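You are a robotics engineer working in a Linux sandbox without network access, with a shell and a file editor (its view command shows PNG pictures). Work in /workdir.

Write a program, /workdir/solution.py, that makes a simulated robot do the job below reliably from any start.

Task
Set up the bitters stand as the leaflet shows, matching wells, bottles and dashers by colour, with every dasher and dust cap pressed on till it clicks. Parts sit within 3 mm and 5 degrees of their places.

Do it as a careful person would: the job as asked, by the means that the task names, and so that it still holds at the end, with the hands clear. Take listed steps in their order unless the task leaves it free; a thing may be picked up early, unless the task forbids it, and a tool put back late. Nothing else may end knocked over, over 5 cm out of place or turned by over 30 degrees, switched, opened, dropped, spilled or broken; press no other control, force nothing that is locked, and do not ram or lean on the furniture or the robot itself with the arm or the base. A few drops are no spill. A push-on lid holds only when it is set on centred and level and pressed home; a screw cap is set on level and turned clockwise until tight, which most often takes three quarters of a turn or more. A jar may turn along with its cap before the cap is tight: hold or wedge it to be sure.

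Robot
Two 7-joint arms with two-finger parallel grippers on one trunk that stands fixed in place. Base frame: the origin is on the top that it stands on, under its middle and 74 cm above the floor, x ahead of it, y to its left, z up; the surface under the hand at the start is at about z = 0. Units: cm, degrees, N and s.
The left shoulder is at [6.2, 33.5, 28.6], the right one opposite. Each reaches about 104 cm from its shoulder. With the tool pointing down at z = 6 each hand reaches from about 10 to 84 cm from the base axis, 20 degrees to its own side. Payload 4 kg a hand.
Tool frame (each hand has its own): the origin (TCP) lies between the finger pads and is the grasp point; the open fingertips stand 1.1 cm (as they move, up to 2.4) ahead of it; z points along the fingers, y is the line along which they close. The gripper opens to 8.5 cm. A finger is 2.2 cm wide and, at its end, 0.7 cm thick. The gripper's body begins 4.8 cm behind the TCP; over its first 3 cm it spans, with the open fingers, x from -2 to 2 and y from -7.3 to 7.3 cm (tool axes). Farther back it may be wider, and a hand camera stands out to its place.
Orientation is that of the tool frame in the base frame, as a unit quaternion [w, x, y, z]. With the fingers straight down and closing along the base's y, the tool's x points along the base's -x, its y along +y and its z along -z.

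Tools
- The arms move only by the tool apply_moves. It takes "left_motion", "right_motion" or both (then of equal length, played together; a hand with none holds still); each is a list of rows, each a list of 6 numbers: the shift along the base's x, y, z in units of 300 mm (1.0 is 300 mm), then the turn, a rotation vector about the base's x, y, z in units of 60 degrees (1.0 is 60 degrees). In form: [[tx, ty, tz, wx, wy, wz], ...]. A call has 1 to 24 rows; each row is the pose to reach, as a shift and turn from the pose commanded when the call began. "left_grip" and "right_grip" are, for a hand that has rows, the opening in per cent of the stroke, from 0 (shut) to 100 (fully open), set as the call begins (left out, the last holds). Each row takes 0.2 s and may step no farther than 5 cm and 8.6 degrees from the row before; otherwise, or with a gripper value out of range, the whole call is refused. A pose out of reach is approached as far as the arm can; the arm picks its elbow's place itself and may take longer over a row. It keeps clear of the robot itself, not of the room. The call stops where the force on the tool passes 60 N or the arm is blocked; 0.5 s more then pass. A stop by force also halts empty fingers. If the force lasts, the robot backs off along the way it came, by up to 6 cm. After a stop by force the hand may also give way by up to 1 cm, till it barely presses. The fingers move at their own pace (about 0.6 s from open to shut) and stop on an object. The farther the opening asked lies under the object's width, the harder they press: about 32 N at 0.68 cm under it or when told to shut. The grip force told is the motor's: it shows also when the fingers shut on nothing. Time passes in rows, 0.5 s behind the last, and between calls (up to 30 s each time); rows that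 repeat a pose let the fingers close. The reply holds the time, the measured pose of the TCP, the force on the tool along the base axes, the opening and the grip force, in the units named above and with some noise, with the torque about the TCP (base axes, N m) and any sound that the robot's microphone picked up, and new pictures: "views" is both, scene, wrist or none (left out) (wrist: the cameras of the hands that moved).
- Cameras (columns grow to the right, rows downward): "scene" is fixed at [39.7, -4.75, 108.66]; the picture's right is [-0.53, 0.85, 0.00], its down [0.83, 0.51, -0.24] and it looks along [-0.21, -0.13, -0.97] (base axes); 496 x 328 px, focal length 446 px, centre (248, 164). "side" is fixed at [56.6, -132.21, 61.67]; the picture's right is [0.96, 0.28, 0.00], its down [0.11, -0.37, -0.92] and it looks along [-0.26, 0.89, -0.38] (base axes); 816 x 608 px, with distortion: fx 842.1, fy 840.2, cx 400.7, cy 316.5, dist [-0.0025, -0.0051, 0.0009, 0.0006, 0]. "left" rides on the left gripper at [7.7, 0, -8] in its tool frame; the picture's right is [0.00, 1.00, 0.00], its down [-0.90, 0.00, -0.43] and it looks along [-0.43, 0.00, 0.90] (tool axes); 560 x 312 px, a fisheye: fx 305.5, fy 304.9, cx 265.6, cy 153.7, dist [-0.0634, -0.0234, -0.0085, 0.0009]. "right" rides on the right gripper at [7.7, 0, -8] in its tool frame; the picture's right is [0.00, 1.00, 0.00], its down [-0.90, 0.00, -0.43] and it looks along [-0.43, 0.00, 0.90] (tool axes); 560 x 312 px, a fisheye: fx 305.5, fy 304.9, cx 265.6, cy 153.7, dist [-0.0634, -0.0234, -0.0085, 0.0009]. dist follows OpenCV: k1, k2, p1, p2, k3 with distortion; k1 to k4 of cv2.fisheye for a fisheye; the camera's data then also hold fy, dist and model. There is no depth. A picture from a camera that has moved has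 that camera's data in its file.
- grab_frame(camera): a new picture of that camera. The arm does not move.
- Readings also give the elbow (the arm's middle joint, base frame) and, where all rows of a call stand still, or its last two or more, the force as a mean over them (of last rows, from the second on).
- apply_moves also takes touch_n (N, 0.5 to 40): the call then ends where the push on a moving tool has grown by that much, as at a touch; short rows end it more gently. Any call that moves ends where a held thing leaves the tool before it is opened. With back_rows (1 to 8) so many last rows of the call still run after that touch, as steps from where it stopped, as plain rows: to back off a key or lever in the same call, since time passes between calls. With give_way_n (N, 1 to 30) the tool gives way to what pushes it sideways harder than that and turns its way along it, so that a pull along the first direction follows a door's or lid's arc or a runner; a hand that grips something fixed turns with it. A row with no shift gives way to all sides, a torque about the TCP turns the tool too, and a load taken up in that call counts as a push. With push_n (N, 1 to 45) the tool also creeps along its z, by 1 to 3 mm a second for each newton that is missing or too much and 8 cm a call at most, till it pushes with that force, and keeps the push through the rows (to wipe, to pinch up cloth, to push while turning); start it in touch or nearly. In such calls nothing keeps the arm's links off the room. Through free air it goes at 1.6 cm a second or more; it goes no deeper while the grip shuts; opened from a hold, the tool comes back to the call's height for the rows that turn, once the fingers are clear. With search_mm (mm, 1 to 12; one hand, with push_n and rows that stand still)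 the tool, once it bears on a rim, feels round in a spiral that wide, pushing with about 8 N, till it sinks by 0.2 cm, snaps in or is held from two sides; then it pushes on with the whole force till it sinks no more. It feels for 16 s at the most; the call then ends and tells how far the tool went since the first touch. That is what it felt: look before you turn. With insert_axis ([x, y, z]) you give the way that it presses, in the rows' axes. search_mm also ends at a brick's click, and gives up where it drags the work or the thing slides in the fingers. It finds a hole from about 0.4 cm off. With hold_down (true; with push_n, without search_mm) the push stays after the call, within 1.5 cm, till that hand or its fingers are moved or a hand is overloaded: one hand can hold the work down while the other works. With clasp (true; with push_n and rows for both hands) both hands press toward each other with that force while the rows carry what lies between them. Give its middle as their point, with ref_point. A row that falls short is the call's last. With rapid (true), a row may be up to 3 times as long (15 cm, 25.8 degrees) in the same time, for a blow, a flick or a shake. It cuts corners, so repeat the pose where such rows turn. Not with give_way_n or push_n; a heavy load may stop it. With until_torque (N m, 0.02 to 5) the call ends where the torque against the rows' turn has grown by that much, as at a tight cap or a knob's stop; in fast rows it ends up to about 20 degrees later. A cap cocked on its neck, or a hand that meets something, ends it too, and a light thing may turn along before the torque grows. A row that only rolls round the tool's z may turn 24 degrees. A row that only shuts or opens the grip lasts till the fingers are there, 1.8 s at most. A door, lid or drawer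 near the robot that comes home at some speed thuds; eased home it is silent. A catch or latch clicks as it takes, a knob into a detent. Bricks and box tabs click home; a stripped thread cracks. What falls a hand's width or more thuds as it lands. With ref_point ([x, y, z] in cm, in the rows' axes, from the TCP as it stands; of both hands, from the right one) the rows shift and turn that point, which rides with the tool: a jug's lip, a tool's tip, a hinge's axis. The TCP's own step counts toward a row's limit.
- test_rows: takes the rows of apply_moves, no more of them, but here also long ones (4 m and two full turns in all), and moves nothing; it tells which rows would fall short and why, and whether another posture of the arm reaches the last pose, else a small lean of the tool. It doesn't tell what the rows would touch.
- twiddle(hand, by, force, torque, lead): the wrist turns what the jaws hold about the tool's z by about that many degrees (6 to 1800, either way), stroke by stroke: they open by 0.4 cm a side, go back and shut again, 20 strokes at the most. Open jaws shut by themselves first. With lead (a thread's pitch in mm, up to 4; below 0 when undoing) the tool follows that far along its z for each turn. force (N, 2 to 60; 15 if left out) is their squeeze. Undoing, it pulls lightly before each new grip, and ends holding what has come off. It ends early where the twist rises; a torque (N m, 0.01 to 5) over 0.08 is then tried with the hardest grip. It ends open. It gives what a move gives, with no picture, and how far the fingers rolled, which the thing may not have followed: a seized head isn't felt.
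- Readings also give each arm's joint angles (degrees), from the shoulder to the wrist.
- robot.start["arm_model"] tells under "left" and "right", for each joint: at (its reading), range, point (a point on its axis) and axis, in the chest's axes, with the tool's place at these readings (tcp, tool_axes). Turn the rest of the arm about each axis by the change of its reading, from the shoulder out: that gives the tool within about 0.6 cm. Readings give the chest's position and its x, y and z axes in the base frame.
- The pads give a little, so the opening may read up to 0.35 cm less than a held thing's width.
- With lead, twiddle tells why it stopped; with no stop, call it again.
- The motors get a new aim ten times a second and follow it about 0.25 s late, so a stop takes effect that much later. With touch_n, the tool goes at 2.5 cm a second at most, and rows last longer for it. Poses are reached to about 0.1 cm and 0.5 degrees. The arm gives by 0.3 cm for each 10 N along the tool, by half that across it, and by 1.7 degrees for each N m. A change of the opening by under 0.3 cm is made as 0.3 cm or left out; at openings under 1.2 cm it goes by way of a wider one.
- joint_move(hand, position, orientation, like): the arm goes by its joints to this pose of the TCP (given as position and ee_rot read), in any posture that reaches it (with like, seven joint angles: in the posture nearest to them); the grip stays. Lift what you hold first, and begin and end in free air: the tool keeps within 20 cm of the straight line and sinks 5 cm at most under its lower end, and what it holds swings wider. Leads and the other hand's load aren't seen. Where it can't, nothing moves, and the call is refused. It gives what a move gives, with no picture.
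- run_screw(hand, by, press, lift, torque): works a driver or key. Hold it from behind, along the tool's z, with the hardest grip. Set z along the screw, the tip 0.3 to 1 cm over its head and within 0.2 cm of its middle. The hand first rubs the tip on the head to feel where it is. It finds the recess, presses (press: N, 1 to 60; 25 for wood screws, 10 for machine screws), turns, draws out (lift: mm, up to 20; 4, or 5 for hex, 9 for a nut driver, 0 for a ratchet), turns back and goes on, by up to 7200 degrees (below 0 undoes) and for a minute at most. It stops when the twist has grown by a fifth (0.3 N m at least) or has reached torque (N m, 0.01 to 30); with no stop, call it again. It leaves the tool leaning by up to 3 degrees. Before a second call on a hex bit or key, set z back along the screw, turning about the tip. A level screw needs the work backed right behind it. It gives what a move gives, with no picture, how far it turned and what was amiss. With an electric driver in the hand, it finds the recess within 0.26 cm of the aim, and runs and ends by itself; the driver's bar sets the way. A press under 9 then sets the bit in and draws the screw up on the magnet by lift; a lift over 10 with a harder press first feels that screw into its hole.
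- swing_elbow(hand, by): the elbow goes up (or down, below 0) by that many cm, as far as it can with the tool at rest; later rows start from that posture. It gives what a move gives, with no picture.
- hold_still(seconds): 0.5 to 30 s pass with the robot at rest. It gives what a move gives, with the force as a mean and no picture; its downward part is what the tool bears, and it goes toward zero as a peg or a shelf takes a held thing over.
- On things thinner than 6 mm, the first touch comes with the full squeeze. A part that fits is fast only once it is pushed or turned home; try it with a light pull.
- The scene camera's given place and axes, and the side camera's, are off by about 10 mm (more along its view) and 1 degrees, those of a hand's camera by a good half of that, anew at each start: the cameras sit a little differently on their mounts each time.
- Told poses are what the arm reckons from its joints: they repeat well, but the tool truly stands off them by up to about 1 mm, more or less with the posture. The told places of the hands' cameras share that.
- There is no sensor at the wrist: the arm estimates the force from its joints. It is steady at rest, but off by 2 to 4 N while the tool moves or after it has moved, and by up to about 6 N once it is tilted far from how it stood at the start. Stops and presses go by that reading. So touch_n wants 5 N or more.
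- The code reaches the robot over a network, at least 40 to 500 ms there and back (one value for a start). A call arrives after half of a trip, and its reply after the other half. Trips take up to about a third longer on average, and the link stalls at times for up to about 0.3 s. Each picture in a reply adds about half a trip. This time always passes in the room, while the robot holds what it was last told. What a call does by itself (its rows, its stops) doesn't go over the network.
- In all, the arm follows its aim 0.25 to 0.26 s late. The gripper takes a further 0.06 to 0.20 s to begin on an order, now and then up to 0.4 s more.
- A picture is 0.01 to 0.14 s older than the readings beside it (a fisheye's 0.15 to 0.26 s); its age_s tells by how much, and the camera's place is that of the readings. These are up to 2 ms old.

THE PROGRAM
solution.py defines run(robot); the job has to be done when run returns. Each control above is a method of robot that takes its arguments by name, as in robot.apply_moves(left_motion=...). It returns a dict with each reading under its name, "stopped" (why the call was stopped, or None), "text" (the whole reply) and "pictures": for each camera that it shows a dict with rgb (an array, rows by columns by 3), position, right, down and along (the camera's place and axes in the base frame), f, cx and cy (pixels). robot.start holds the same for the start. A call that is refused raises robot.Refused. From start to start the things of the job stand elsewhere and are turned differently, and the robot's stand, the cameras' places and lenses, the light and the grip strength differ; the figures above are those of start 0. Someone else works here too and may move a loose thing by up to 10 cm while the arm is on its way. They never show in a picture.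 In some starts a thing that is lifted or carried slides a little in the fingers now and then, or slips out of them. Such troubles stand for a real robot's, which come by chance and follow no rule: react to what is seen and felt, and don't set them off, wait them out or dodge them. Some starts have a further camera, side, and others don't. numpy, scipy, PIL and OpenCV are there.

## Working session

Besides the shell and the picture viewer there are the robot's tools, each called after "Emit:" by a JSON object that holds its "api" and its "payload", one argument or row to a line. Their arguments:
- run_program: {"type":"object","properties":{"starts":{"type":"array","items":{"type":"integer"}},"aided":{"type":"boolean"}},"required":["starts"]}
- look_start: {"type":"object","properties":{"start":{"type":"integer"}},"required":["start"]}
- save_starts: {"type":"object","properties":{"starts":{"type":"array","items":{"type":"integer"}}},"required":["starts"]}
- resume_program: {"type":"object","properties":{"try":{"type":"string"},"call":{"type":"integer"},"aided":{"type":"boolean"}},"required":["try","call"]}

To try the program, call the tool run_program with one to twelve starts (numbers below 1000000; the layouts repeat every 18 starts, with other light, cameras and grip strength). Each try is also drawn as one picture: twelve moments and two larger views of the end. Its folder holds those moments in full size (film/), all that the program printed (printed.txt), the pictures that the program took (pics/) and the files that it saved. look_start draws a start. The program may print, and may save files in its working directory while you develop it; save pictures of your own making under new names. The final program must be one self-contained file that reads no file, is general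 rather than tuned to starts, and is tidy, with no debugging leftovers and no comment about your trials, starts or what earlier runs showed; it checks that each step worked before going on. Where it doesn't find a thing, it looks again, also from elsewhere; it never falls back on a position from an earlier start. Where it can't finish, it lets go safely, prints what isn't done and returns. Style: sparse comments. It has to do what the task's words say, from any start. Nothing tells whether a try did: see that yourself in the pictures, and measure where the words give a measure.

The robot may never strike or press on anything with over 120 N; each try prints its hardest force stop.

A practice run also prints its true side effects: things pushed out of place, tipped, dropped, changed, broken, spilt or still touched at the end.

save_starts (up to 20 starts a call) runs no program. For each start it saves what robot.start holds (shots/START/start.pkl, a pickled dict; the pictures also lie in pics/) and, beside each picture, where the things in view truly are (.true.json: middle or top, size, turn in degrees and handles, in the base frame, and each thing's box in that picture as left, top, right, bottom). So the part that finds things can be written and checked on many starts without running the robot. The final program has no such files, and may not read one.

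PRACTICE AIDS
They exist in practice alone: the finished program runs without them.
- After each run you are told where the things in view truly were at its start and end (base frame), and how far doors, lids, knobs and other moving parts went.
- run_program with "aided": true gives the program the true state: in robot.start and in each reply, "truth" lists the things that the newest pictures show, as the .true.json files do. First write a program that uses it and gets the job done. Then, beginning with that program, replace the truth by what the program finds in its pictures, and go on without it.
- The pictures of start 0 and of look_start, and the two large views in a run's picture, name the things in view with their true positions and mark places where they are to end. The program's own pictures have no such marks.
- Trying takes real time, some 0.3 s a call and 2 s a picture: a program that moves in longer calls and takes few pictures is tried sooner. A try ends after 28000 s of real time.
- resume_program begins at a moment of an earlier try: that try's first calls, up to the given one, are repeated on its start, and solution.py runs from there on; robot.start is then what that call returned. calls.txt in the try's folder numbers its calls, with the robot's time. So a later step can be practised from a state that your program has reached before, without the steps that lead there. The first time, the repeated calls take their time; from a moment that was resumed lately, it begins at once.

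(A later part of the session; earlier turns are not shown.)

```bash
cd /workdir && sed -n 330,760p solution.py
```

```text
            print(f"The {self.name} arm keeps its posture: {refusal}")
        self.sync()

    def lift_elbow(self):
        if length(self.read("elbow") - self.elbow(self.pose)) > 4.5:
            with contextlib.suppress(self.robot.Refused):
                self.reply = self.robot.swing_elbow(hand=self.name, by=20)

    def rows(self, poses):
        turns = rotvec(attitude(poses) @ self.aim_axes.T)
        for last, turn in zip(turns, turns[1:]):
            if length(turn - last) > 180:
                turn -= 360 * unit(turn)
        return {f"{self.name}_motion": np.c_[(poses[:, :3] - self.aim) / 30, turns / 60].tolist()}

    def can_follow(self, path):
        marks = np.linspace(0, len(path) - 1, min(len(path), 24)).round().astype(int)
        try:
            return "fall short" not in self.robot.test_rows(**self.rows(path[marks]))["text"]
        except self.robot.Refused:
            return True

    def send(self, poses, grip=None, pressing=False, **options):
        """Run one call; tells whether it came to its end without a touch."""
        if grip is not None:
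            options[f"{self.name}_grip"] = float(np.clip(grip / STROKE * 100, 0, 100))
        try:
            self.reply = self.robot.apply_moves(**self.rows(poses), **options)
        except self.robot.Refused as refusal:
            raise Trouble(f"a move of the {self.name} arm was refused: {refusal}") from refusal
        stopped, lines = self.reply["stopped"], self.reply["text"].splitlines()
        self.clicks += any(line.startswith("heard") and "snap" in line for line in lines)
        if self.load and self.opening < SHUT or "left the tool" in str(stopped):
            raise Trouble(f"the {self.load or 'load'} slipped out of the fingers")
        leant = next((line for line in lines if self.name in line and "leant on" in line), None)
        if stopped and "as much as was asked" in stopped and not leant:
            self.pose = poses[np.argmin(abs(poses[:, 2] - self.tcp[2]))].copy()
            self.pose[2] = self.tcp[2]
            self.aim, self.aim_axes = self.pose[:3] - 0.025 * self.push() * UP, attitude(self.pose)
            return False
        miss, twist = self.tcp - poses[-1, :3], rotvec(self.axes @ attitude(poses[-1]).T)
        if leant or stopped or not pressing and (length(miss) > 0.8 or length(twist) > 2.5):
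            self.back_off(np.vstack([self.pose, poses]))
            raise NoWay(f"the {self.name} arm did not get there: {leant or stopped or 'it fell short'}")
        self.pose = poses[-1].copy()
        self.aim, self.aim_axes = self.pose[:3].copy(), attitude(self.pose)
        if not pressing:
            self.aim += 0.3 * miss
            self.aim_axes = rotation(0.3 * twist) @ self.aim_axes
        return True

    def back_off(self, way):
        """Go back along a way on which the arm met something."""
        self.sync()
        self.bumps.append(self.pose.copy())
        passed = max(np.argmin(apart(way, self.pose)), 1)
        path = between([self.pose, *way[:passed][::-1]], 3.0)
        with contextlib.suppress(self.robot.Refused):
            for rows in np.array_split(path, len(path) // 24 + 1):
                self.reply = self.robot.apply_moves(**self.rows(rows))
                self.sync()

    def push(self):
        return float(self.read("contact_force")[2])

    def follow(self, path, grip=None, **options):
        path = np.vstack([path, path[-1]])
        turn = abs(np.diff(np.c_[path[:, 3] - self.azimuth(path), path[:, 4]], axis=0)).sum()
        for rows in np.array_split(path, int(np.ceil(max(len(path) / 24, turn / self.stride)))):
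            if not self.send(rows, grip, **options):
                return False
            if turn > 10:
                self.lift_elbow()
            grip = None
        return True

    def move(self, pose, step=3.0, **options):
        return self.follow(between([self.pose, pose], step), **options)

    def grip(self, opening, **options):
        self.send(np.array([self.pose] * 3), grip=opening, **options)

    def lower(self, pose, force, step):
        """Go to a pose with care; tells whether the tool met something on the way."""
        count = int(length(pose[:3] - self.pose[:3]) / step) + 1
        return not self.follow(np.linspace(self.pose, pose, count + 1)[1:], touch_n=force, pressing=True)


WOOD = np.array([140.0, 115.0, 88.0])


def ramp(x, zero, one):
    return np.clip((x - zero) / (one - zero), 0, 1)


def wood_gain(images):
    """Channel gains that bring a camera's view of the table top to its usual colour."""
    pixels = np.vstack([image[::3, ::3].reshape(-1, 3) for image in images]) + 1.0
    r, g, b = pixels.T
    return WOOD / np.median(pixels[(r > 70) & (r > 1.08 * g) & (r < 1.55 * g) & (g > 1.15 * b) & (g < 1.75 * b)], 0)


class Picture:
    """A picture of a hand's camera."""

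    def __init__(self, arm, data):
        self.arm, self.data = arm, data
        self.told = np.array([data["right"], data["down"], data["along"]], float)
        self.tcp, self.axes, self.opening = arm.tcp, arm.axes, arm.opening
        self.load = arm.carried().balls() if arm.load else np.zeros((0, 4))
        self.depth = None

    @cached_property
    def rgb(self):
        return cv2.GaussianBlur((self.data["rgb"] * self.arm.gain).astype(np.float32), (0, 0), 0.65)

    @cached_property
    def maps(self):
        """How much each pixel looks like each material, from 0 to 1."""
        hue, saturation, value = cv2.split(cv2.cvtColor(self.rgb, cv2.COLOR_RGB2HSV))
        chroma = saturation * value

        def hues(a, b, c, d):
            turned = (hue - a) % 360 + a
            return ramp(turned, a, b) * ramp(turned, d, c)

        vivid = ramp(saturation, 0.12, 0.24) * ramp(chroma, 6, 14)
        brown = hues(18, 25, 37, 43) * ramp(saturation, 0.1, 0.18)
        maps = {
            "red": hues(-25, -14, 11, 17) * vivid * ramp(chroma, 20, 38),
            "green": hues(62, 82, 165, 190) * vivid,
            "yellow": hues(36, 42, 62, 72) * vivid * ramp(chroma, 25, 45),
            "purple": hues(235, 252, 320, 345) * vivid,
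            "glass": hues(4, 13, 30, 42) * ramp(saturation, 0.25, 0.4) * ramp(value, 110, 80),
            "steel": ramp(chroma, 40, 22),
            "black": ramp(chroma, 26, 14) * ramp(value, 135, 100),
            "hole": ramp(value, 105, 65),
            "paper": ramp(saturation, 0.2, 0.12) * ramp(value, 70, 105),
            "brown": brown,
            "wood": brown * ramp(value, 45, 70),
        }
        return {material: look.astype(np.float16) for material, look in maps.items()}

    @property
    def position(self):
        return self.data["position"] + self.arm.mount[:3] @ self.told

    def project(self, points, mount=None):
        mount, data = self.arm.mount if mount is None else mount, self.data
        local = ((points - data["position"]) @ self.told.T - mount[:3]) @ rotation(mount[3:])
        aside = np.hypot(local[..., 0], local[..., 1]) + 1e-9
        angle = np.minimum(np.arctan2(aside, local[..., 2]), 1.25)
        scale = angle * np.polyval([*data["dist"][::-1], 1], angle ** 2) / aside
        return local[..., :2] * scale[..., None] * [data["f"], data["fy"]] + [data["cx"], data["cy"]]

    def cover(self, balls):
        """Note how far away the hand and the given balls block the view."""
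        height, width = self.data["rgb"].shape[:2]
        self.depth = np.zeros((height, width), np.float32)
        cv2.circle(self.depth, (int(self.data["cx"]), int(self.data["cy"])), int(0.9 * self.data["f"]), 1000.0, -1)
        distances, pixels = length(balls[:, :3] - self.position), self.project(balls[:, :3])
        in_view = abs(pixels - [width / 2, height / 2]).max(1, initial=0) < 1.08 * self.data["f"]
        for i in np.argsort(-distances):
            if in_view[i] and distances[i] > 1.2 * balls[i, 3]:
                size = self.data["f"] * np.arcsin(balls[i, 3] / distances[i])
                cv2.circle(self.depth, pixels[i].round().astype(int), int(size + 1), float(distances[i]), -1)
        for (low, high), side in itertools.product(hand_boxes(self.opening)[:3], (-1, 1)):
            corners = grid(*np.c_[low - 0.15, high + 0.15]) * [1, side, 1]
            outline = cv2.convexHull(self.project(self.tcp + corners @ self.axes.T).astype(np.int32))
            cv2.fillConvexPoly(self.depth, outline, 0.0)
        self.depth[[0, -1]] = self.depth[:, [0, -1]] = 0
        return self

    def locate(self, points):
        """The pixel (row, column) of each point, and whether the point is in view."""
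        pixels = np.clip(self.project(points).round().astype(int), 0, np.subtract(self.depth.shape[::-1], 1))
        index = pixels[..., 1], pixels[..., 0]
        return index, length(points - self.position) < self.depth[index]

    def edges(self, points, outside, material, reach):
        """Where an outline truly runs near the expected one: which points show, their pixels and normals."""
        pixels = self.project(points)
        normals = unit(np.gradient(pixels, axis=0)[:, ::-1] * [1, -1])
        normals *= np.sign(dot(normals, self.project(outside) - pixels))[:, None]
        steps = np.arange(-reach - 2, reach + 2.1, 0.5)
        lines = (pixels[:, None] + steps[:, None] * normals[:, None]).astype(np.float32)
        colours = cv2.remap(self.rgb, lines, None, cv2.INTER_LINEAR)
        columns, rows = np.clip(lines.round().astype(int), 0, np.subtract(self.depth.shape[::-1], 1)).T
        inside = self.maps[material][rows, columns].T.astype(np.float32)
        contrast = length(colours[:, 4:] - colours[:, :-4])
        peak = (contrast[:, 1:-1] >= contrast[:, :-2]) & (contrast[:, 1:-1] > contrast[:, 2:])
        merit = peak * np.sqrt(contrast[:, 1:-1]) * (0.1 + inside[:, :-6]) * np.exp(-(steps[3:-3] / reach) ** 2)
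        best, row = merit.argmax(1) + 1, np.arange(len(points))
        before, top, after = (contrast[row, best + i] for i in (-1, 0, 1))
        shift = steps[best + 2] + 0.25 * (before - after) / np.minimum(before - 2 * top + after, -1e-6)
        good = (merit.max(1) > 0) & (top > 10) & self.locate(points)[1]
        return good, (pixels + shift[:, None] * normals)[good], normals[good]


class Plane:
    """Square cells over the table."""

    def __init__(self, cell, x=(-10, 90), y=(-70, 70)):
        self.cell, self.origin = cell, np.array([x[0], y[0], 0.0])
        xs, ys = np.arange(*x, cell), np.arange(*y, cell)
        self.points = grid(xs, ys, [0]).reshape(len(xs), len(ys), 3)

    def views(self, pictures, height):
        """For each picture, the pixel of each cell at a height, and how well it is seen."""
        points = self.points + height * UP
        for picture in pictures:
            index, seen = picture.locate(points)
            steep = (picture.position[2] - height) / length(points - picture.position)
            yield picture, index, (seen * ramp(steep, 0.35, 0.7)).astype(np.float32)

    def average(self, pictures, material, height, doubt=0.5):
        """How much each cell looks like a material at a height, and how often it was seen."""
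        total, seen = 0, 0
        for picture, index, weight in self.views(pictures, height):
            total, seen = total + picture.maps[material][index] * weight, seen + weight
        return total / (seen + doubt), seen

    def ring(self, inner, outer):
        """A filter that averages over a ring."""
        steps = np.arange(-int(outer / self.cell), int(outer / self.cell) + 1) * self.cell
        radius = np.hypot(steps, steps[:, None])
        kernel = ((radius >= inner) & (radius <= outer)).astype(np.float32)
        return kernel / kernel.sum()

    def best_row(self, scores, offsets):
        """The place (x, y, yaw) of a row of features whose scores add up best, and their mean."""
        best = (-np.inf, None)
        for yaw in np.arange(0, 360, 2.0):
            steps = np.round(np.outer(offsets, heading(yaw)[:2]) / self.cell).astype(int)
            total = sum(np.roll(score, -step, (0, 1)) for score, step in zip(scores, steps))
            if total.max() > best[0]:
                best = total.max(), np.r_[self.points.reshape(-1, 3)[total.argmax(), :2], yaw]
        return best[1], best[0] / len(offsets)


def ring_scores(plane, picture, index, weight):
    band, hole = plane.ring(2.65, 3.4), plane.ring(0, 2.0)
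    seen = cv2.filter2D(weight, -1, band)
    scores = []
    for colour in COLOURS:
        flat = picture.maps[colour][index] * weight
        scores.append((cv2.filter2D(flat, -1, band) - 1.5 * cv2.filter2D(flat, -1, hole)) / np.maximum(seen, 0.6))
    return np.array(scores), seen


def find_stand(pictures):
    plane, total, seen = Plane(0.4), 0, 0.5
    for view in plane.views(pictures, STAND[2]):
        scores, weight = ring_scores(plane, *view)
        total, seen = total + ndimage.maximum_filter(scores, (1, 5, 5)) * weight, seen + weight
    place, score = plane.best_row(total / seen, WELLS)
    return place if score > 0.2 else None


def ring_middles(pictures, stand):
    """Sights of the rings' middles: picture, point in the stand's frame, pixel, directions that count."""
    sights = []
    for picture, colour in itertools.product(pictures, COLOURS):
        middle = np.array([[WELLS[COLOURS.index(colour)], 0, STAND[2]]])
        x, y, _ = placed(stand, middle)[0]
        plane = Plane(0.15, (x - 6, x + 6), (y - 6, y + 6))
        scores, seen = ring_scores(plane, *next(plane.views([picture], STAND[2])))
        score = scores[COLOURS.index(colour)] * (seen > 0.6) * (length(plane.points - [x, y, 0]) < 2.4)
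        if score.max() > 0.5:
            pixel = picture.project(plane.points.reshape(-1, 3)[score.argmax()] + STAND[2] * UP)
            sights.append((picture, middle, pixel, np.eye(2)))
    return sights


def fit_stand(pictures, stand, arm=None):
    """The stand's exact place, and the share of its rings' edges that agree; None if too few are in view.

    With an arm, the mount of its camera is fitted too.
    """
    def solve(sights, scale):
        def misses(x):
            parts = [dot(p.project(placed(x[:3], points), x[3:] if arm else None) - pixels, normals)
                     for p, points, pixels, normals in sights]
            return np.concatenate(parts + [(x[:3] - stand) * [6, 6, 2], x[3:] * 0.5])

        fit = optimize.least_squares(misses, np.r_[stand, arm.mount if arm else []], loss="cauchy", f_scale=scale)
        if arm:
            arm.mount = fit.x[3:]
        return fit.x[:3], (abs(fit.fun) < 1).sum() - len(fit.x)

    if arm:
        stand, _ = solve(ring_middles(pictures, stand), 2.0)
    for reach in (5, 3, 2, 2):
        sights, expected = [], 0
        for picture, colour, radii in itertools.product(pictures, COLOURS, ((2.62, 2.57), (3.42, 3.47))):
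            middle = [WELLS[COLOURS.index(colour)], 0, STAND[2]]
            points, outside = (middle + r * heading(np.arange(0, 360, 10)) for r in radii)
            good, pixels, normals = picture.edges(placed(stand, points), placed(stand, outside), colour, reach)
            expected += picture.locate(placed(stand, points))[1].sum()
            if good.any():
                sights.append((picture, points[good], pixels, normals))
        if expected < 30:
            return stand, None
        stand, agreeing = solve(sights, 0.5)
    return stand, agreeing / expected


def find_leaflet(pictures, stand):
    """The leaflet's place, from the edges of its page; it stands beside the stand."""
    def frame(margin):
        across, up = LEAFLET[0] / 2 + margin, margin / 30
        return np.vstack([leaflet_face(np.linspace(-19, 19, 12), [-up, 1 + up]),
                          leaflet_face([-across, across], np.linspace(0.05, 0.95, 8))])

    def best(places, margin):
        points = placed(places, np.vstack([frame(-margin), frame(margin)]))
        facing = 0.45 * UP - 0.89 * heading(places[:, 2] + 90)
        total, count = 0, 30
        for picture in pictures:
            index, seen = picture.locate(points)
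            front = dot(unit(picture.position - points.mean(1)), facing) > 0.15
            inner, outer = np.split(picture.maps["paper"][index].astype(np.float32), 2, 1)
            seen = np.logical_and(*np.split(seen, 2, 1)) * front[:, None]
            total, count = total + ((inner - outer) * seen).sum(1), count + seen.sum(1)
        return places[np.argmax(total / count)], np.max(total / count)

    offsets = grid(np.arange(-30, 31, 3), np.arange(10, 41, 2.5), np.arange(-30, 31, 6))
    sides = [np.c_[placed(stand + [0, 0, turn], offsets * [1, 1, 0])[:, :2], offsets[:, 2] + stand[2] + turn]
             for turn in (0, 180)]
    place, score = best(np.vstack(sides), 2.0)
    for margin in (1.2, 0.6):
        steps = np.arange(-3, 4) * margin / 2
        place, _ = best(place + grid(steps, steps, 2 * steps), margin)
    return place if score > 0.25 else None


def find_wall(pictures, leaflet):
    """The wall's normal and distance; it is taken to rise from the table's edge behind the leaflet."""
    plane = Plane(1.0, (-20, 100), (-80, 80))
    wood, _ = plane.average(pictures, "wood", 0, 0.1)
    top = np.vstack([plane.points[ndimage.binary_opening(wood > 0.6, iterations=2)],
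                     placed(leaflet, [[0, LEAFLET[1] / 2, 0]])])
    normals = heading(leaflet[2] + 90 + np.arange(-20, 21))
    distances = (top @ normals.T).max(0)
    nearest = np.argmin(distances - normals[:, :2] @ leaflet[:2])
    return normals[nearest], distances[nearest] + 2


def survey_table(pictures, balls):
    """Bare spots of the table top, and balls round unknown things on it."""
    plane = Plane(1.0)
    wood, seen = plane.average(pictures, "wood", 0, 0.1)
    bare = (wood > 0.6) & (seen > 0.8)
    other = (wood < 0.3) & (seen > 0.8) & (gap_to(balls, plane.points) > 1.5)
    other &= ndimage.distance_transform_edt(~bare) < 2.5
    other &= ndimage.binary_erosion(ndimage.binary_fill_holes(wood > 0.3))
    room = ndimage.distance_transform_edt(np.pad(bare | (gap_to(balls, plane.points) < 1.5), 1))[1:-1, 1:-1]
    clutter = [np.c_[plane.points[other] + z * UP, np.full(other.sum(), 1.2)] for z in (1, 3)]
    return plane.points[bare & (room > 7)], np.vstack(clutter)


def find_tall_things(pictures, balls):
    """A fence of balls round large white things, such as other leaflets, up to where the table shows behind them."""
    plane, heights = Plane(2.5, (15, 105), (-85, 85)), np.arange(1, LEAFLET[2] + 1, 2.5)
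    solid = np.array([plane.average(pictures, "wood", z, 0.1)[0] < 0.5 for z in heights])
    near = ndimage.distance_transform_edt(solid[0]) < 5
    solid[0] &= gap_to(balls, plane.points) > 5
    white = ndimage.binary_opening(solid[0] & (plane.average(pictures, "paper", 0, 0.1)[0] > 0.5))
    solid[0] = ndimage.binary_dilation(white, iterations=5, mask=solid[0])
    solid = np.logical_and.accumulate(solid)
    fence = solid & near & ~ndimage.binary_erosion(solid, border_value=1) & (np.indices(solid.shape).sum(0) % 2 == 0)
    points = (plane.points + np.multiply.outer(heights, UP)[:, None, None])[fence]
    return np.c_[points, np.full(len(points), 3.0)]


def find_block(pictures, dashers):
    """The drying block's place, from its row of holes, empty or not."""
    plane = Plane(0.3)
    dark, _ = plane.average(pictures, "hole", BLOCK[2])
    score = cv2.filter2D(dark, -1, plane.ring(0, 0.6)) - 2 * cv2.filter2D(dark, -1, plane.ring(1.1, 1.8))
    for dasher in dashers:
        score[length(plane.points[..., :2] - dasher.foot[:2]) < 0.4] = 0.5
    score = ndimage.gaussian_filter(ndimage.maximum_filter(score, 2), 1)
    place, score = plane.best_row([score] * len(HOLES), HOLES)
    return place if score > 0.25 else None


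def probes(kind):
    """Spots of a kind's skin that face a viewer, and spots just beside it.

    Each is (along the axis, toward the viewer, sideways, the normal's first two shares, area, piece, beside).
    """
    rows = []
    for piece, (z0, r0, z1, r1, _) in enumerate(kind.skin):
        slant = np.hypot(z1 - z0, r1 - r0)
        up, out = (r0 - r1) / slant, (z1 - z0) / slant
        count = np.ceil(slant / min(1.2, kind.radius))
        shares = np.arange(0.5, count) / count
        for z, r in zip(z0 + shares * (z1 - z0), r0 + shares * (r1 - r0)):
            area = r * slant / count
            for angle in np.radians(range(0, 360, 45) if up else (-55, -20, 20, 55)):
                rows.append((z, r * np.cos(angle), r * np.sin(angle), up, out * np.cos(angle), area, piece, 0))
            if not up:
                rows += [(z, 0, side * (r + 0.55), 0.3, 1, area, piece, 1) for side in (-1, 1)]
    return np.array(rows)


def likeness(pictures, part, feet, axes, pool=np.mean):
    """How well the pictures show a part's materials at each of several poses; near 1 is a full match."""
    spots = probes(part.kind)
    area, beside = spots[:, 5], spots[:, 7] > 0
    materials = np.array([piece[4] or part.colour for piece in part.kind.skin])[spots[:, 6].astype(int)]
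    total, count = np.zeros((2, len(feet), len(spots)))
    for picture in pictures:
        view = picture.position - feet - part.kind.middle * axes
        rise = dot(unit(view), axes)[:, None]
        front = unit(unit(view) - rise * axes)
        points = feet[:, None] + spots[:, :3] @ np.stack([axes, front, np.cross(axes, front)], 1)
        (rows, columns), seen = picture.locate(points)
        facing = spots[:, 3] * np.where(beside, abs(rise), rise) + spots[:, 4] * np.sqrt(1 - rise ** 2)
        weight = seen * np.maximum(facing, 0) * area * np.minimum(30 / length(view), 1.5)[:, None] ** 2
        for material in set(materials):
            own = materials == material
            total[:, own] += picture.maps[material][rows[:, own], columns[:, own]] * weight[:, own]
        count += weight

    def mean(chosen):
        return total[:, chosen].sum(1) / (count[:, chosen].sum(1) + 0.05 * area[chosen].sum())

    def score(material):
        return mean((materials == material) & ~beside) - 0.8 * mean((materials == material) & beside)
```

```bash
cd /workdir && sed -n 760,1180p solution.py
```

```text
        return mean((materials == material) & ~beside) - 0.8 * mean((materials == material) & beside)

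    return pool([score(m) for m in (part.colour, part.colour, *set(materials))], 0)


def settle(pictures, part, reach, swing=0.0):
    """The part shifted (and, if it lies, turned) to where it matches best, and how well it does."""
    kind = part.kind
    while True:
        steps = np.linspace(-reach, reach, 7)
        turns = [0] if not part.lying or not swing else np.linspace(-swing, swing, 25 if swing > 90 else 5)
        tries = grid(steps, steps, turns)
        axes = rotation(tries * UP) @ part.axis
        feet = part.centre + tries * [1, 1, 0] - kind.middle * axes
        scores = likeness(pictures, part, feet, axes) - 0.003 * length(tries[:, :2]) / reach
        best = scores.argmax()
        part = replace(part, foot=feet[best], axis=axes[best])
        if reach < 0.35 or scores[best] < 0.1:
            return part, scores[best]
        reach, swing = reach / 2.5, min(swing / 2.5, 16)


def tumble(pictures, part):
    """The part shifted and turned every way to where it matches best, and how well it does."""
    random, kind = np.random.default_rng(0), part.kind
    centres, axes = part.centre[None], np.zeros((1, 3))
    for spread in 0.6 ** np.arange(7):
        noise = spread * random.normal(size=(2, 1200 // len(axes), len(axes), 3))
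        centres, axes = np.vstack(centres + kind.radius * noise[0]), np.vstack(unit(axes + 0.5 * noise[1]))
        scores = likeness(pictures, part, centres - kind.middle * axes, axes)
        centres, axes = (rows[np.argsort(-scores)[:20]] for rows in (centres, axes))
    return replace(part, foot=centres[0] - kind.middle * axes[0], axis=axes[0]), scores.max()


def postures(pictures, kind, colour, spot, balls):
    """The ways in which a part may stand, lie or lean near a spot, clear of the given balls, each with its merit."""
    reach = 0.5 + 0.6 * kind.radius
    matches = [settle(pictures, Part(kind, colour, spot + z * UP), reach) for z in kind.rests]
    lying = Part(kind, colour, spot + [-kind.middle, 0, kind.radius], heading(0.0))
    matches.append(settle(pictures, lying, reach * (1 + (kind is BOTTLE)), 180))
    if kind is BOTTLE:
        matches.append(settle(pictures, matches[-1][0].reversed(kind.middle), reach, 16))
        matches += [tumble(pictures, lying)] if spot[2] else []
    for part, score in matches:
        leans = 0 < abs(part.axis[2]) < 1
        weakest = likeness(pictures, part, part.foot[None], part.axis[None], np.min)[0]
        clear = gap_between(part.balls(), balls) > (-2.4 if leans else -0.9)
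        if score <= 0 or score * weakest < 0.085 or not clear or leans and not part.lying:
            continue
        if leans:
            part = fit_part(pictures[:5], part, [0.3, 0.3, 0.3], unit(np.cross(UP, part.axis)), 10)[0]
        for _ in range(2):
            part, agreement = fit_part(pictures[:5], part, [0.3, 0.3, 0.03], UP, 10 * part.lying)
        yield part, (score + 2 * agreement) / 3 - 0.05 * part.lying - 0.05 * leans


def blobs(pictures, kind, colour, ground):
    """Spots at a height over which a part's colour shows, the clearest first."""
    plane = Plane(0.4)
    look, _ = plane.average(pictures, colour, ground + (kind.radius if ground else kind.middle))
    spread = kind.radius / plane.cell
    look = ndimage.gaussian_filter(look, 0.7 * spread) - ndimage.gaussian_filter(look, 2.5 * spread)
    if kind is CAP and not ground:
        wood, seen = plane.average(pictures, "wood", 0, 0.1)
        ring, seen = plane.ring(1.6, 2.4), np.minimum(seen, 1)
        look *= ramp(cv2.filter2D(wood * seen, -1, ring) / (cv2.filter2D(seen, -1, ring) + 0.05), 0.55, 0.75)
    peaks = (look == ndimage.maximum_filter(look, int(2 * spread) + 2)) & (look > 0.02)
    return plane.points[peaks][np.argsort(-look[peaks])] + ground * UP


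def find_parts(pictures, kind, colour, balls, stand, leniency=0.0, count=1):
    """The best matches for a part, clear of the given balls: on the table, else on the stand or a bottle."""
    found = []
    for ground in (0.0, STAND[2], DASHER.seat + DASHER.entry)[:2 + (kind is DASHER)]:
        spots = blobs(pictures, kind, colour, ground)
        if not ground:
            spots = spots[gap_to(balls[balls[:, 2] - balls[:, 3] < 4], spots) > 0]
        elif kind is not BOTTLE:
            spots = spots[gap_to(slab(stand, STAND), spots) < kind.radius]
        for spot in spots[:2 * count + 3]:
            near = sorted((p for p in pictures if p.locate(spot + kind.middle * UP)[1]),
                          key=lambda p: length(p.position - spot))[:8]
            if near:
                found += postures(near, kind, colour, spot, balls)
        chosen = {}
        for part, merit in sorted(found, key=lambda match: -match[1]):
            if merit > kind.least - leniency and all(length(part.centre - p.centre) > 1.2 for p in chosen):
                chosen[part] = merit
        if sum(merit > SURE for merit in chosen.values()) >= count:
            break
    return list(chosen)[:count]


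def outlines(part, eye):
    """Curves along which a part's outline runs as seen from a point: points, points just off it, material."""
    rise = dot(eye - part.foot, part.axis)
    front = eye - part.at(rise)
    away, front = length(front), unit(front)
    side, circle = np.cross(part.axis, front), np.linspace(0, 6, 20)

    def around(z, r, angle):
        return part.at(z) + np.multiply.outer(r * np.cos(angle), front) + np.multiply.outer(r * np.sin(angle), side)

    for z0, r0, z1, r1, material in part.kind.skin:
        if r0 != r1:
            continue
        if away < 1.5 * r0:
            z = z1 if rise > z1 else z0
            if not material:
                yield around(z, r0, circle), around(z, r0 + 0.05, circle), part.colour
            continue
        limb = np.arccos(r0 / away)
        heights = np.linspace(z0 + 0.1, z1 - 0.1, 6)
        for angle in (-limb, limb):
            yield around(heights, r0, angle), around(heights, r0 + 0.05, angle), material or part.colour
        if material:
            continue
        near, far = np.linspace(0.2 - limb, limb - 0.2, 14), np.linspace(limb + 0.2, 2 * np.pi - limb - 0.2, 14)
        for z, end in ((z0, -1), (z1, 1)):
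            if part.kind is not BOTTLE and end * (rise - z) > 0:
                yield around(z, r0, far), around(z, r0 + 0.05, far), part.colour
            else:
                yield around(z, r0, near), around(z + 0.05 * end, r0, near), part.colour
    if part.kind is BOTTLE and rise > 16:
        for r, off in ((1.1, 1.15), (0.85, 0.8)):
            yield around(13.5, r, circle), around(13.5, off, circle), "hole"


def is_reversed(picture, cap):
    """Whether the dark bore of a cap shows in what is thought to be its top."""
    view = unit(picture.position - cap.centre)
    side = unit(np.cross(cap.axis, view))
    spokes = heading(np.arange(0, 360, 15))[:, :2] @ [side, np.cross(cap.axis, side)]
    pixels = picture.project(cap.at(CAP.height) + np.multiply.outer([0.15, 0.5], spokes))
    middle, rim = cv2.remap(picture.rgb.mean(-1), pixels.astype(np.float32), None, cv2.INTER_LINEAR) + 2
    return view @ cap.axis > 0.5 and np.percentile(rim, 25) > 1.4 * middle.mean()


def fit_part(pictures, part, doubt, pivot=UP, turn=0.0):
    """A part's exact pose from its outlines, and the share of them that agree with it.

    doubt tells how far off it may be along x, y and z, and turn by how many degrees about the pivot axis.
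    """
    hold = part.at(part.kind.hold)

    def motion(x):
        matrix = rotation(x[3] * turn * pivot)
        return matrix, hold + x[:3] * doubt - matrix @ hold

    def misses(x):
        matrix, shift = motion(x)
        return np.concatenate([dot(p.project(points @ matrix.T + shift) - pixels, normals) + 0.5 * x[4]
                               for p, points, pixels, normals in sights])

    def soft(x):
        miss = misses(x)
        return np.r_[np.sign(miss) * 0.7 * np.sqrt(np.log1p((miss / 0.7) ** 2)), x]

    x = np.zeros(5)
    for reach in (5, 3, 2):
        (matrix, shift), sights, expected = motion(x), [], 1
        for picture in pictures:
            curves = []
            for points, outside, material in outlines(part, (picture.position - shift) @ matrix):
                good, pixels, normals = picture.edges(points @ matrix.T + shift, outside @ matrix.T + shift,
                                                      material, reach)
                curves.append((points[good], pixels, normals))
                expected += picture.locate(points @ matrix.T + shift)[1].sum()
            if curves:
                sights.append((picture, *map(np.vstack, zip(*curves))))
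        if expected < 10:
            return part, 0.0
        x = optimize.least_squares(soft, x).x
    matrix, shift = motion(x)
    agreement = (abs(misses(x)) < 0.8).sum() / expected
    return replace(part, foot=matrix @ part.foot + shift, axis=matrix @ part.axis), agreement


def fingertip(opening):
    return np.interp(opening, [3, 6, STROKE], [FINGERTIP, 1.95, 1.1])


def hand_boxes(opening):
    """Boxes (low and high corner, tool frame) round the half of the hand that lies at y > 0."""
    half, tip = opening / 2, fingertip(opening)
    return np.array([
        [[-1.1, half, tip - 1.5], [1.1, half + 0.9, tip]],
        [[-1.1, half, tip - 3.7], [1.1, half + 1.5, tip - 1.5]],
        [[-2.0, half, tip - 6.0], [2.0, half + 3.2, tip - 3.7]],
        [[-2.0, 0.0, -10.0], [2.0, 6.4 + 0.1 * opening, -3.8]],
        [[-5.6, 0.0, -13.0], [10.0, 2.5, -7.5]],
        [[-3.6, 0.0, -20.0], [3.6, 3.8, -7.5]],
        [[-4.5, 0.0, -17.5], [8.6, 4.7, -14.0]],
        [[-4.5, 0.0, -35.0], [4.5, 4.5, -20.0]]])


def chain(a, b, radius):
    points = np.linspace(a, b, int(length(np.subtract(b, a)) / radius) + 2)
    return np.c_[points, np.full(len(points), radius)]


def slab(place, size, radius=0.9):
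    """Balls along the top and the sides of a box."""
    inner = size - [1.3, 1.3, 0.65]
    spread = [np.linspace(-s / 2, s / 2, int(s / 1.2) + 2) for s in inner[:2]]
    points = grid(*spread, np.arange(inner[2], 0.5, -1.4))
    points = points[(points[:, 2] == inner[2]) | (abs(points[:, :2]) == inner[:2] / 2).any(1)]
    return np.c_[placed(place, points), np.full(len(points), radius)]


def leaflet_face(across, up):
    """Points of the leaflet's page in its own frame; up runs from 0 at its foot to 1."""
    across, up = grid(across, up).T
    return np.c_[across, up * 13.5 - LEAFLET[1] / 2, up * LEAFLET[2]]


def body(arm, pose):
    """Balls round the parts of an arm that stand out from its column."""
    wrist, elbow = arm.wrist(pose), arm.elbow(pose)
    ends = pose[:3] + np.array([[0, 5.3, -5], [0, -5.3, -5], [6, 0, -12]]) @ attitude(pose).T
    return np.vstack([chain(arm.shoulder, elbow, 7.5), chain(elbow, wrist, 7.0), chain(wrist, pose[:3], 7.0),
                      np.c_[ends, [6, 6, 7.5]]])


MAST = np.vstack([chain([0, 0, 2], [0, 0, 4.5], 5.2), chain([3.5, 0, 12], [-30, 0, 86], 2.6),
                  slab([-1.8, 0, 0], np.array([18.6, 5.6, 3.0])) + [0, 0, 8.2, 0]])


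class Room:
    """What is known of the table, and how near the arms come to it."""

    def __init__(self, arms):
        self.arms = arms
        self.stand = self.block = self.leaflet = None
        self.wall = None  # its normal, pointing into it, and its distance
        self.clutter = self.tall = np.zeros((0, 4))
        self.bare = np.zeros((0, 3))
        self.parts = []  # all but the one in the fingers
        self.home = {}  # the fitted ones, by kind and the colour of their well
        self.pressed = set()  # the seats in which a part was pressed home
        self.berths = {}

    def well(self, colour):
        return placed(self.stand, [[WELLS[COLOURS.index(colour)], 0, 0]])[0]

    def seat(self, kind, colour):
        return self.well(colour) + kind.seat * UP

    def stack(self, colour):
        return [part for (_, well), part in self.home.items() if well == colour]

    def wanting(self, kind):
        return [colour for colour in COLOURS if (kind, colour) not in self.home]

    def unpressed(self):
        return [seat for seat in self.home if seat[0] is not BOTTLE and seat not in self.pressed]

    def loose(self, kind=None):
        return [p for p in self.parts if p not in self.home.values() and kind in (None, p.kind)]

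    def over_stand(self, part):
        return gap_to(slab(self.stand, STAND), part.balls()).min() < 1

    def fixtures(self, clutter=True, block=True, stand=True):
        balls = [MAST, self.clutter, self.tall] if clutter else [MAST]
        if self.stand is not None and stand:
            balls.append(slab(self.stand, STAND))
        if self.block is not None and block:
            balls.append(slab(self.block, BLOCK))
        if self.leaflet is not None:
            page = placed(self.leaflet, leaflet_face(np.linspace(-20.5, 20.5, 22), np.linspace(0.02, 0.98, 16)))
            balls.append(np.c_[page, np.full(len(page), 1.3)])
        balls += [chain(arm.shoulder * [1, 1, 0], arm.shoulder, 5.5) for arm in self.arms]
        return np.vstack(balls)

    def veil(self, pictures, skip=(), stand=True):
        """Tell pictures what blocks their view; gives those things' balls."""
        parts = [part.balls() for part in self.parts if part not in skip]
        balls = np.vstack([self.fixtures(clutter=False, stand=stand), *parts])
        for picture in pictures:
            picture.cover(np.vstack([balls, picture.load]))
        return balls

    def obstacles(self, arm=None, skip=(), parked=True):
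        """Balls round all but the skipped parts; for an arm, round the other one too, in its berth or as it is."""
        balls = [self.fixtures(block=not any(p.in_block for p in skip))]
        balls += [p.balls() for p in self.parts if p not in skip]
        balls += [body(other, self.berths[other] if parked else other.pose)
                  for other in self.arms if arm and other is not arm]
        return np.vstack(balls)

    def gaps(self, arm, poses, balls, opening, load=None):
        """For each pose, the least distance (up to 4) of the hand, its load and the arm from things."""
        axes, boxes = attitude(poses), hand_boxes(opening)
        tall = balls[(balls[:, 2] > 15) & (length(balls[:, :2] - arm.shoulder[:2]) > 0.1)]
        balls = balls[spatial.KDTree(poses[:, :3]).query(balls[:, :3])[0] < np.where(balls[:, 2] > 8, 46, 30)]
        local = (balls[:, :3] - poses[:, None, :3]) @ axes
        local[..., 1] = abs(local[..., 1])
        span = balls[:, 3] + 4
        near = ((local > boxes[:, 0].min(0) - span[:, None]) & (local < boxes[:, 1].max(0) + span[:, None])).all(-1)
        p, b = np.nonzero(near)
        out = np.maximum(np.maximum(boxes[:, 0] - local[p, b, None], local[p, b, None] - boxes[:, 1]), 0)
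        gaps = np.min([np.full(len(poses), 4.0)] + [apart(poses, bump) - 3 for bump in arm.bumps], 0)
        np.minimum.at(gaps, p, length(out).min(-1) - balls[b, 3])

        for ball in () if load is None else load.balls():
            to = poses[:, None, :3] + (axes @ ball[:3])[:, None] - balls[:, :3]
            to[..., 2] -= np.clip(to[..., 2], 0, load.kind.slide)
            gaps = np.minimum(gaps, (length(to) - balls[:, 3]).min(1, initial=9) - ball[3])

        corners = np.vstack([grid(b[:, 0], [-b[1, 1], b[1, 1]], b[:, 2]) for b in boxes[1:]])
        corners = poses[:, None, :3] + corners @ axes.transpose(0, 2, 1)
        gaps = np.minimum(gaps, corners[..., 2].min(1))

        elbow, wrist = arm.elbow(poses), arm.wrist(poses)
        for a, b in ((arm.shoulder + 0 * elbow, elbow), (elbow, wrist)):
            link, to = (b - a)[:, None], tall[:, :3] - a[:, None]
            part = np.clip(dot(to, link) / dot(link, link), 0, 1)[..., None]
            gaps = np.minimum(gaps, (length(to - part * link) - tall[:, 3]).min(1) - 6.5)
        if self.wall is not None:
            normal, distance = self.wall
            roomier = max(distance, arm.shoulder @ normal + 9)  # the arm's own column is clear of the wall
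            gaps = np.min([gaps, distance - (corners @ normal).max(1), distance - wrist @ normal - 5,
                           roomier - elbow @ normal - 11], 0)
        return gaps

    def settle_arms(self):
        """Give each arm a berth, high up and as far to its own side as the wall allows, and its stride."""
        for arm in self.arms:
            azimuth = np.arange(90, -60, -10) * np.sign(arm.shoulder[1])
            poses = np.c_[np.zeros((len(azimuth), 3)), azimuth + 180, np.full(len(azimuth), 80)]
            poses[:, :3] = arm.shoulder + 36 * heading(azimuth) + 54 * UP + arm.hand * attitude(poses)[..., 2]
            wide = poses[:, :3] @ self.wall[0] < self.wall[1] - 15
            gaps = self.gaps(arm, poses, self.obstacles(), STROKE)
            self.berths[arm] = poses[np.argmax(np.minimum(gaps, 0.5) + wide)]
            arm.stride = 150 if self.wall[1] - arm.shoulder @ self.wall[0] > 50 else 40


class Router:
    """Finds a way for an arm to a goal that keeps clear of everything."""

    def __init__(self, room, arm, goal, opening):
        self.arm, self.ends = arm, np.array([arm.pose, goal])
        self.gaps = partial(room.gaps, arm, balls=room.obstacles(arm, parked=False), opening=opening, load=arm.load)
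        self.end_gaps = self.gaps(self.ends)
        self.least_slack = min(arm.slack(self.ends).min(), 0) - 4
        self.random = np.random.default_rng(0)

    def free(self, path, wanted):
        """Which poses keep a wanted gap; near the ends, a little less than these have will do."""
        away = apart(path[:, None], self.ends)
        needs = np.minimum((self.end_gaps - 0.15 + 0.25 * away).min(1), wanted)
        return (self.arm.slack(path) > self.least_slack) & (self.gaps(path) >= needs)

    def passable(self, chain, wanted=0.8):
        return self.free(between(chain, 1.5), wanted).all()

    def exit(self, end, height):
        """A pose at a height with a free way to one of the ends, straight over it or back along the tool."""
        pose = self.ends[end]
        back = drawn_back(pose, max(height - pose[2], 0) / max(np.cos(np.radians(pose[4])), 0.5))
        tops = [self.arm.lifted(top, height) for top in (pose, back)]
        return next((top for top in tops if self.passable([pose, top], min(self.end_gaps[end], 0.4) - 0.25)), None)

    def arc(self, a, b):
        """From one pose to another with the wrist swinging round the shoulder."""
        arm, t = self.arm, np.linspace(0, 1, 13)
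        poses = a + t[:, None] * (b - a)
        ends = arm.wrist(np.array([a, b])) - arm.shoulder
        azimuth, radius, height = (np.interp(t, [0, 1], v) for v in (bearing(ends), length(ends[:, :2]), ends[:, 2]))
        wrist = arm.shoulder + radius[:, None] * heading(azimuth) + height[:, None] * UP
        poses[:, :3] = wrist + arm.hand * attitude(poses)[..., 2]
        return poses

    def grow(self, tree, aim):
        """Lengthen a tree's nearest branch toward a pose; gives that branch."""
        branch = min(tree, key=lambda branch: length((branch[-1] - aim) * [1, 1, 1, 0.3, 0.3]))
        path = between([branch[-1], aim], 1.5)
        count = np.argmin(np.r_[self.free(path, 0.8), False])
        if count == len(path) or count > 3:
            branch = branch + [aim if count == len(path) else path[count - 3]]
            tree.append(branch)
        return branch

    def wander(self, a, b):
        """A chain of poses from one to another, where two random trees that grow from them meet."""
        trees, spine = ([[a]], [[b]]), self.arc(a, b)
        for turn in [1, -1] * 40:
            aim = self.random.choice(spine) + self.random.normal([0, 0, 4, 0, 0], [12, 12, 8, 50, 20])
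            aim[2] = max(aim[2], min(a[2], b[2]))
            one, other = trees[::turn]
            first = self.grow(one, aim)
            second = self.grow(other, first[-1])
            if second[-1] is first[-1]:
                rest, chain = (first + second[-2::-1])[::turn][1:], [a]
                while rest:
                    skip = next((i for i in range(len(rest) - 1, 0, -1) if self.passable([chain[-1], rest[i]])), 0)
                    chain, rest = chain + [rest[skip]], rest[skip + 1:]
                return chain
        return None

    def crossings(self, floor):
        """Chains of poses between two exits, the lowest and plainest first."""
        start, goal = self.ends[:, 2]
        low = max(floor, goal if self.arm.load else min(start, goal))
        heights = sorted({low, max(low, start), max(low, goal), *np.arange(np.ceil(low) + 1.5, 46, 2.5)})
        exit_at = cache(self.exit)
        for wanted, height in itertools.product((2.0, 0.8), heights):
            a, b = exit_at(0, height), exit_at(1, height)
            if a is not None and b is not None:
                yield from (chain for chain in ([a, b], self.arc(a, b)) if self.passable(chain, wanted))
        for height in (low + 6, low, low + 12, low):
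            a, b = (next((top for h in (height, low, low - 5, low - 10) if (top := exit_at(end, h)) is not None),
                         self.ends[end]) for end in (0, 1))
            if chain := self.wander(a, b):
                yield chain

    def legs(self, floor):
        """The way up, across and down."""
        for chain in itertools.islice(self.crossings(floor), 12):
            legs = [self.ends[0], chain[0]], chain, [chain[-1], self.ends[1]]
```

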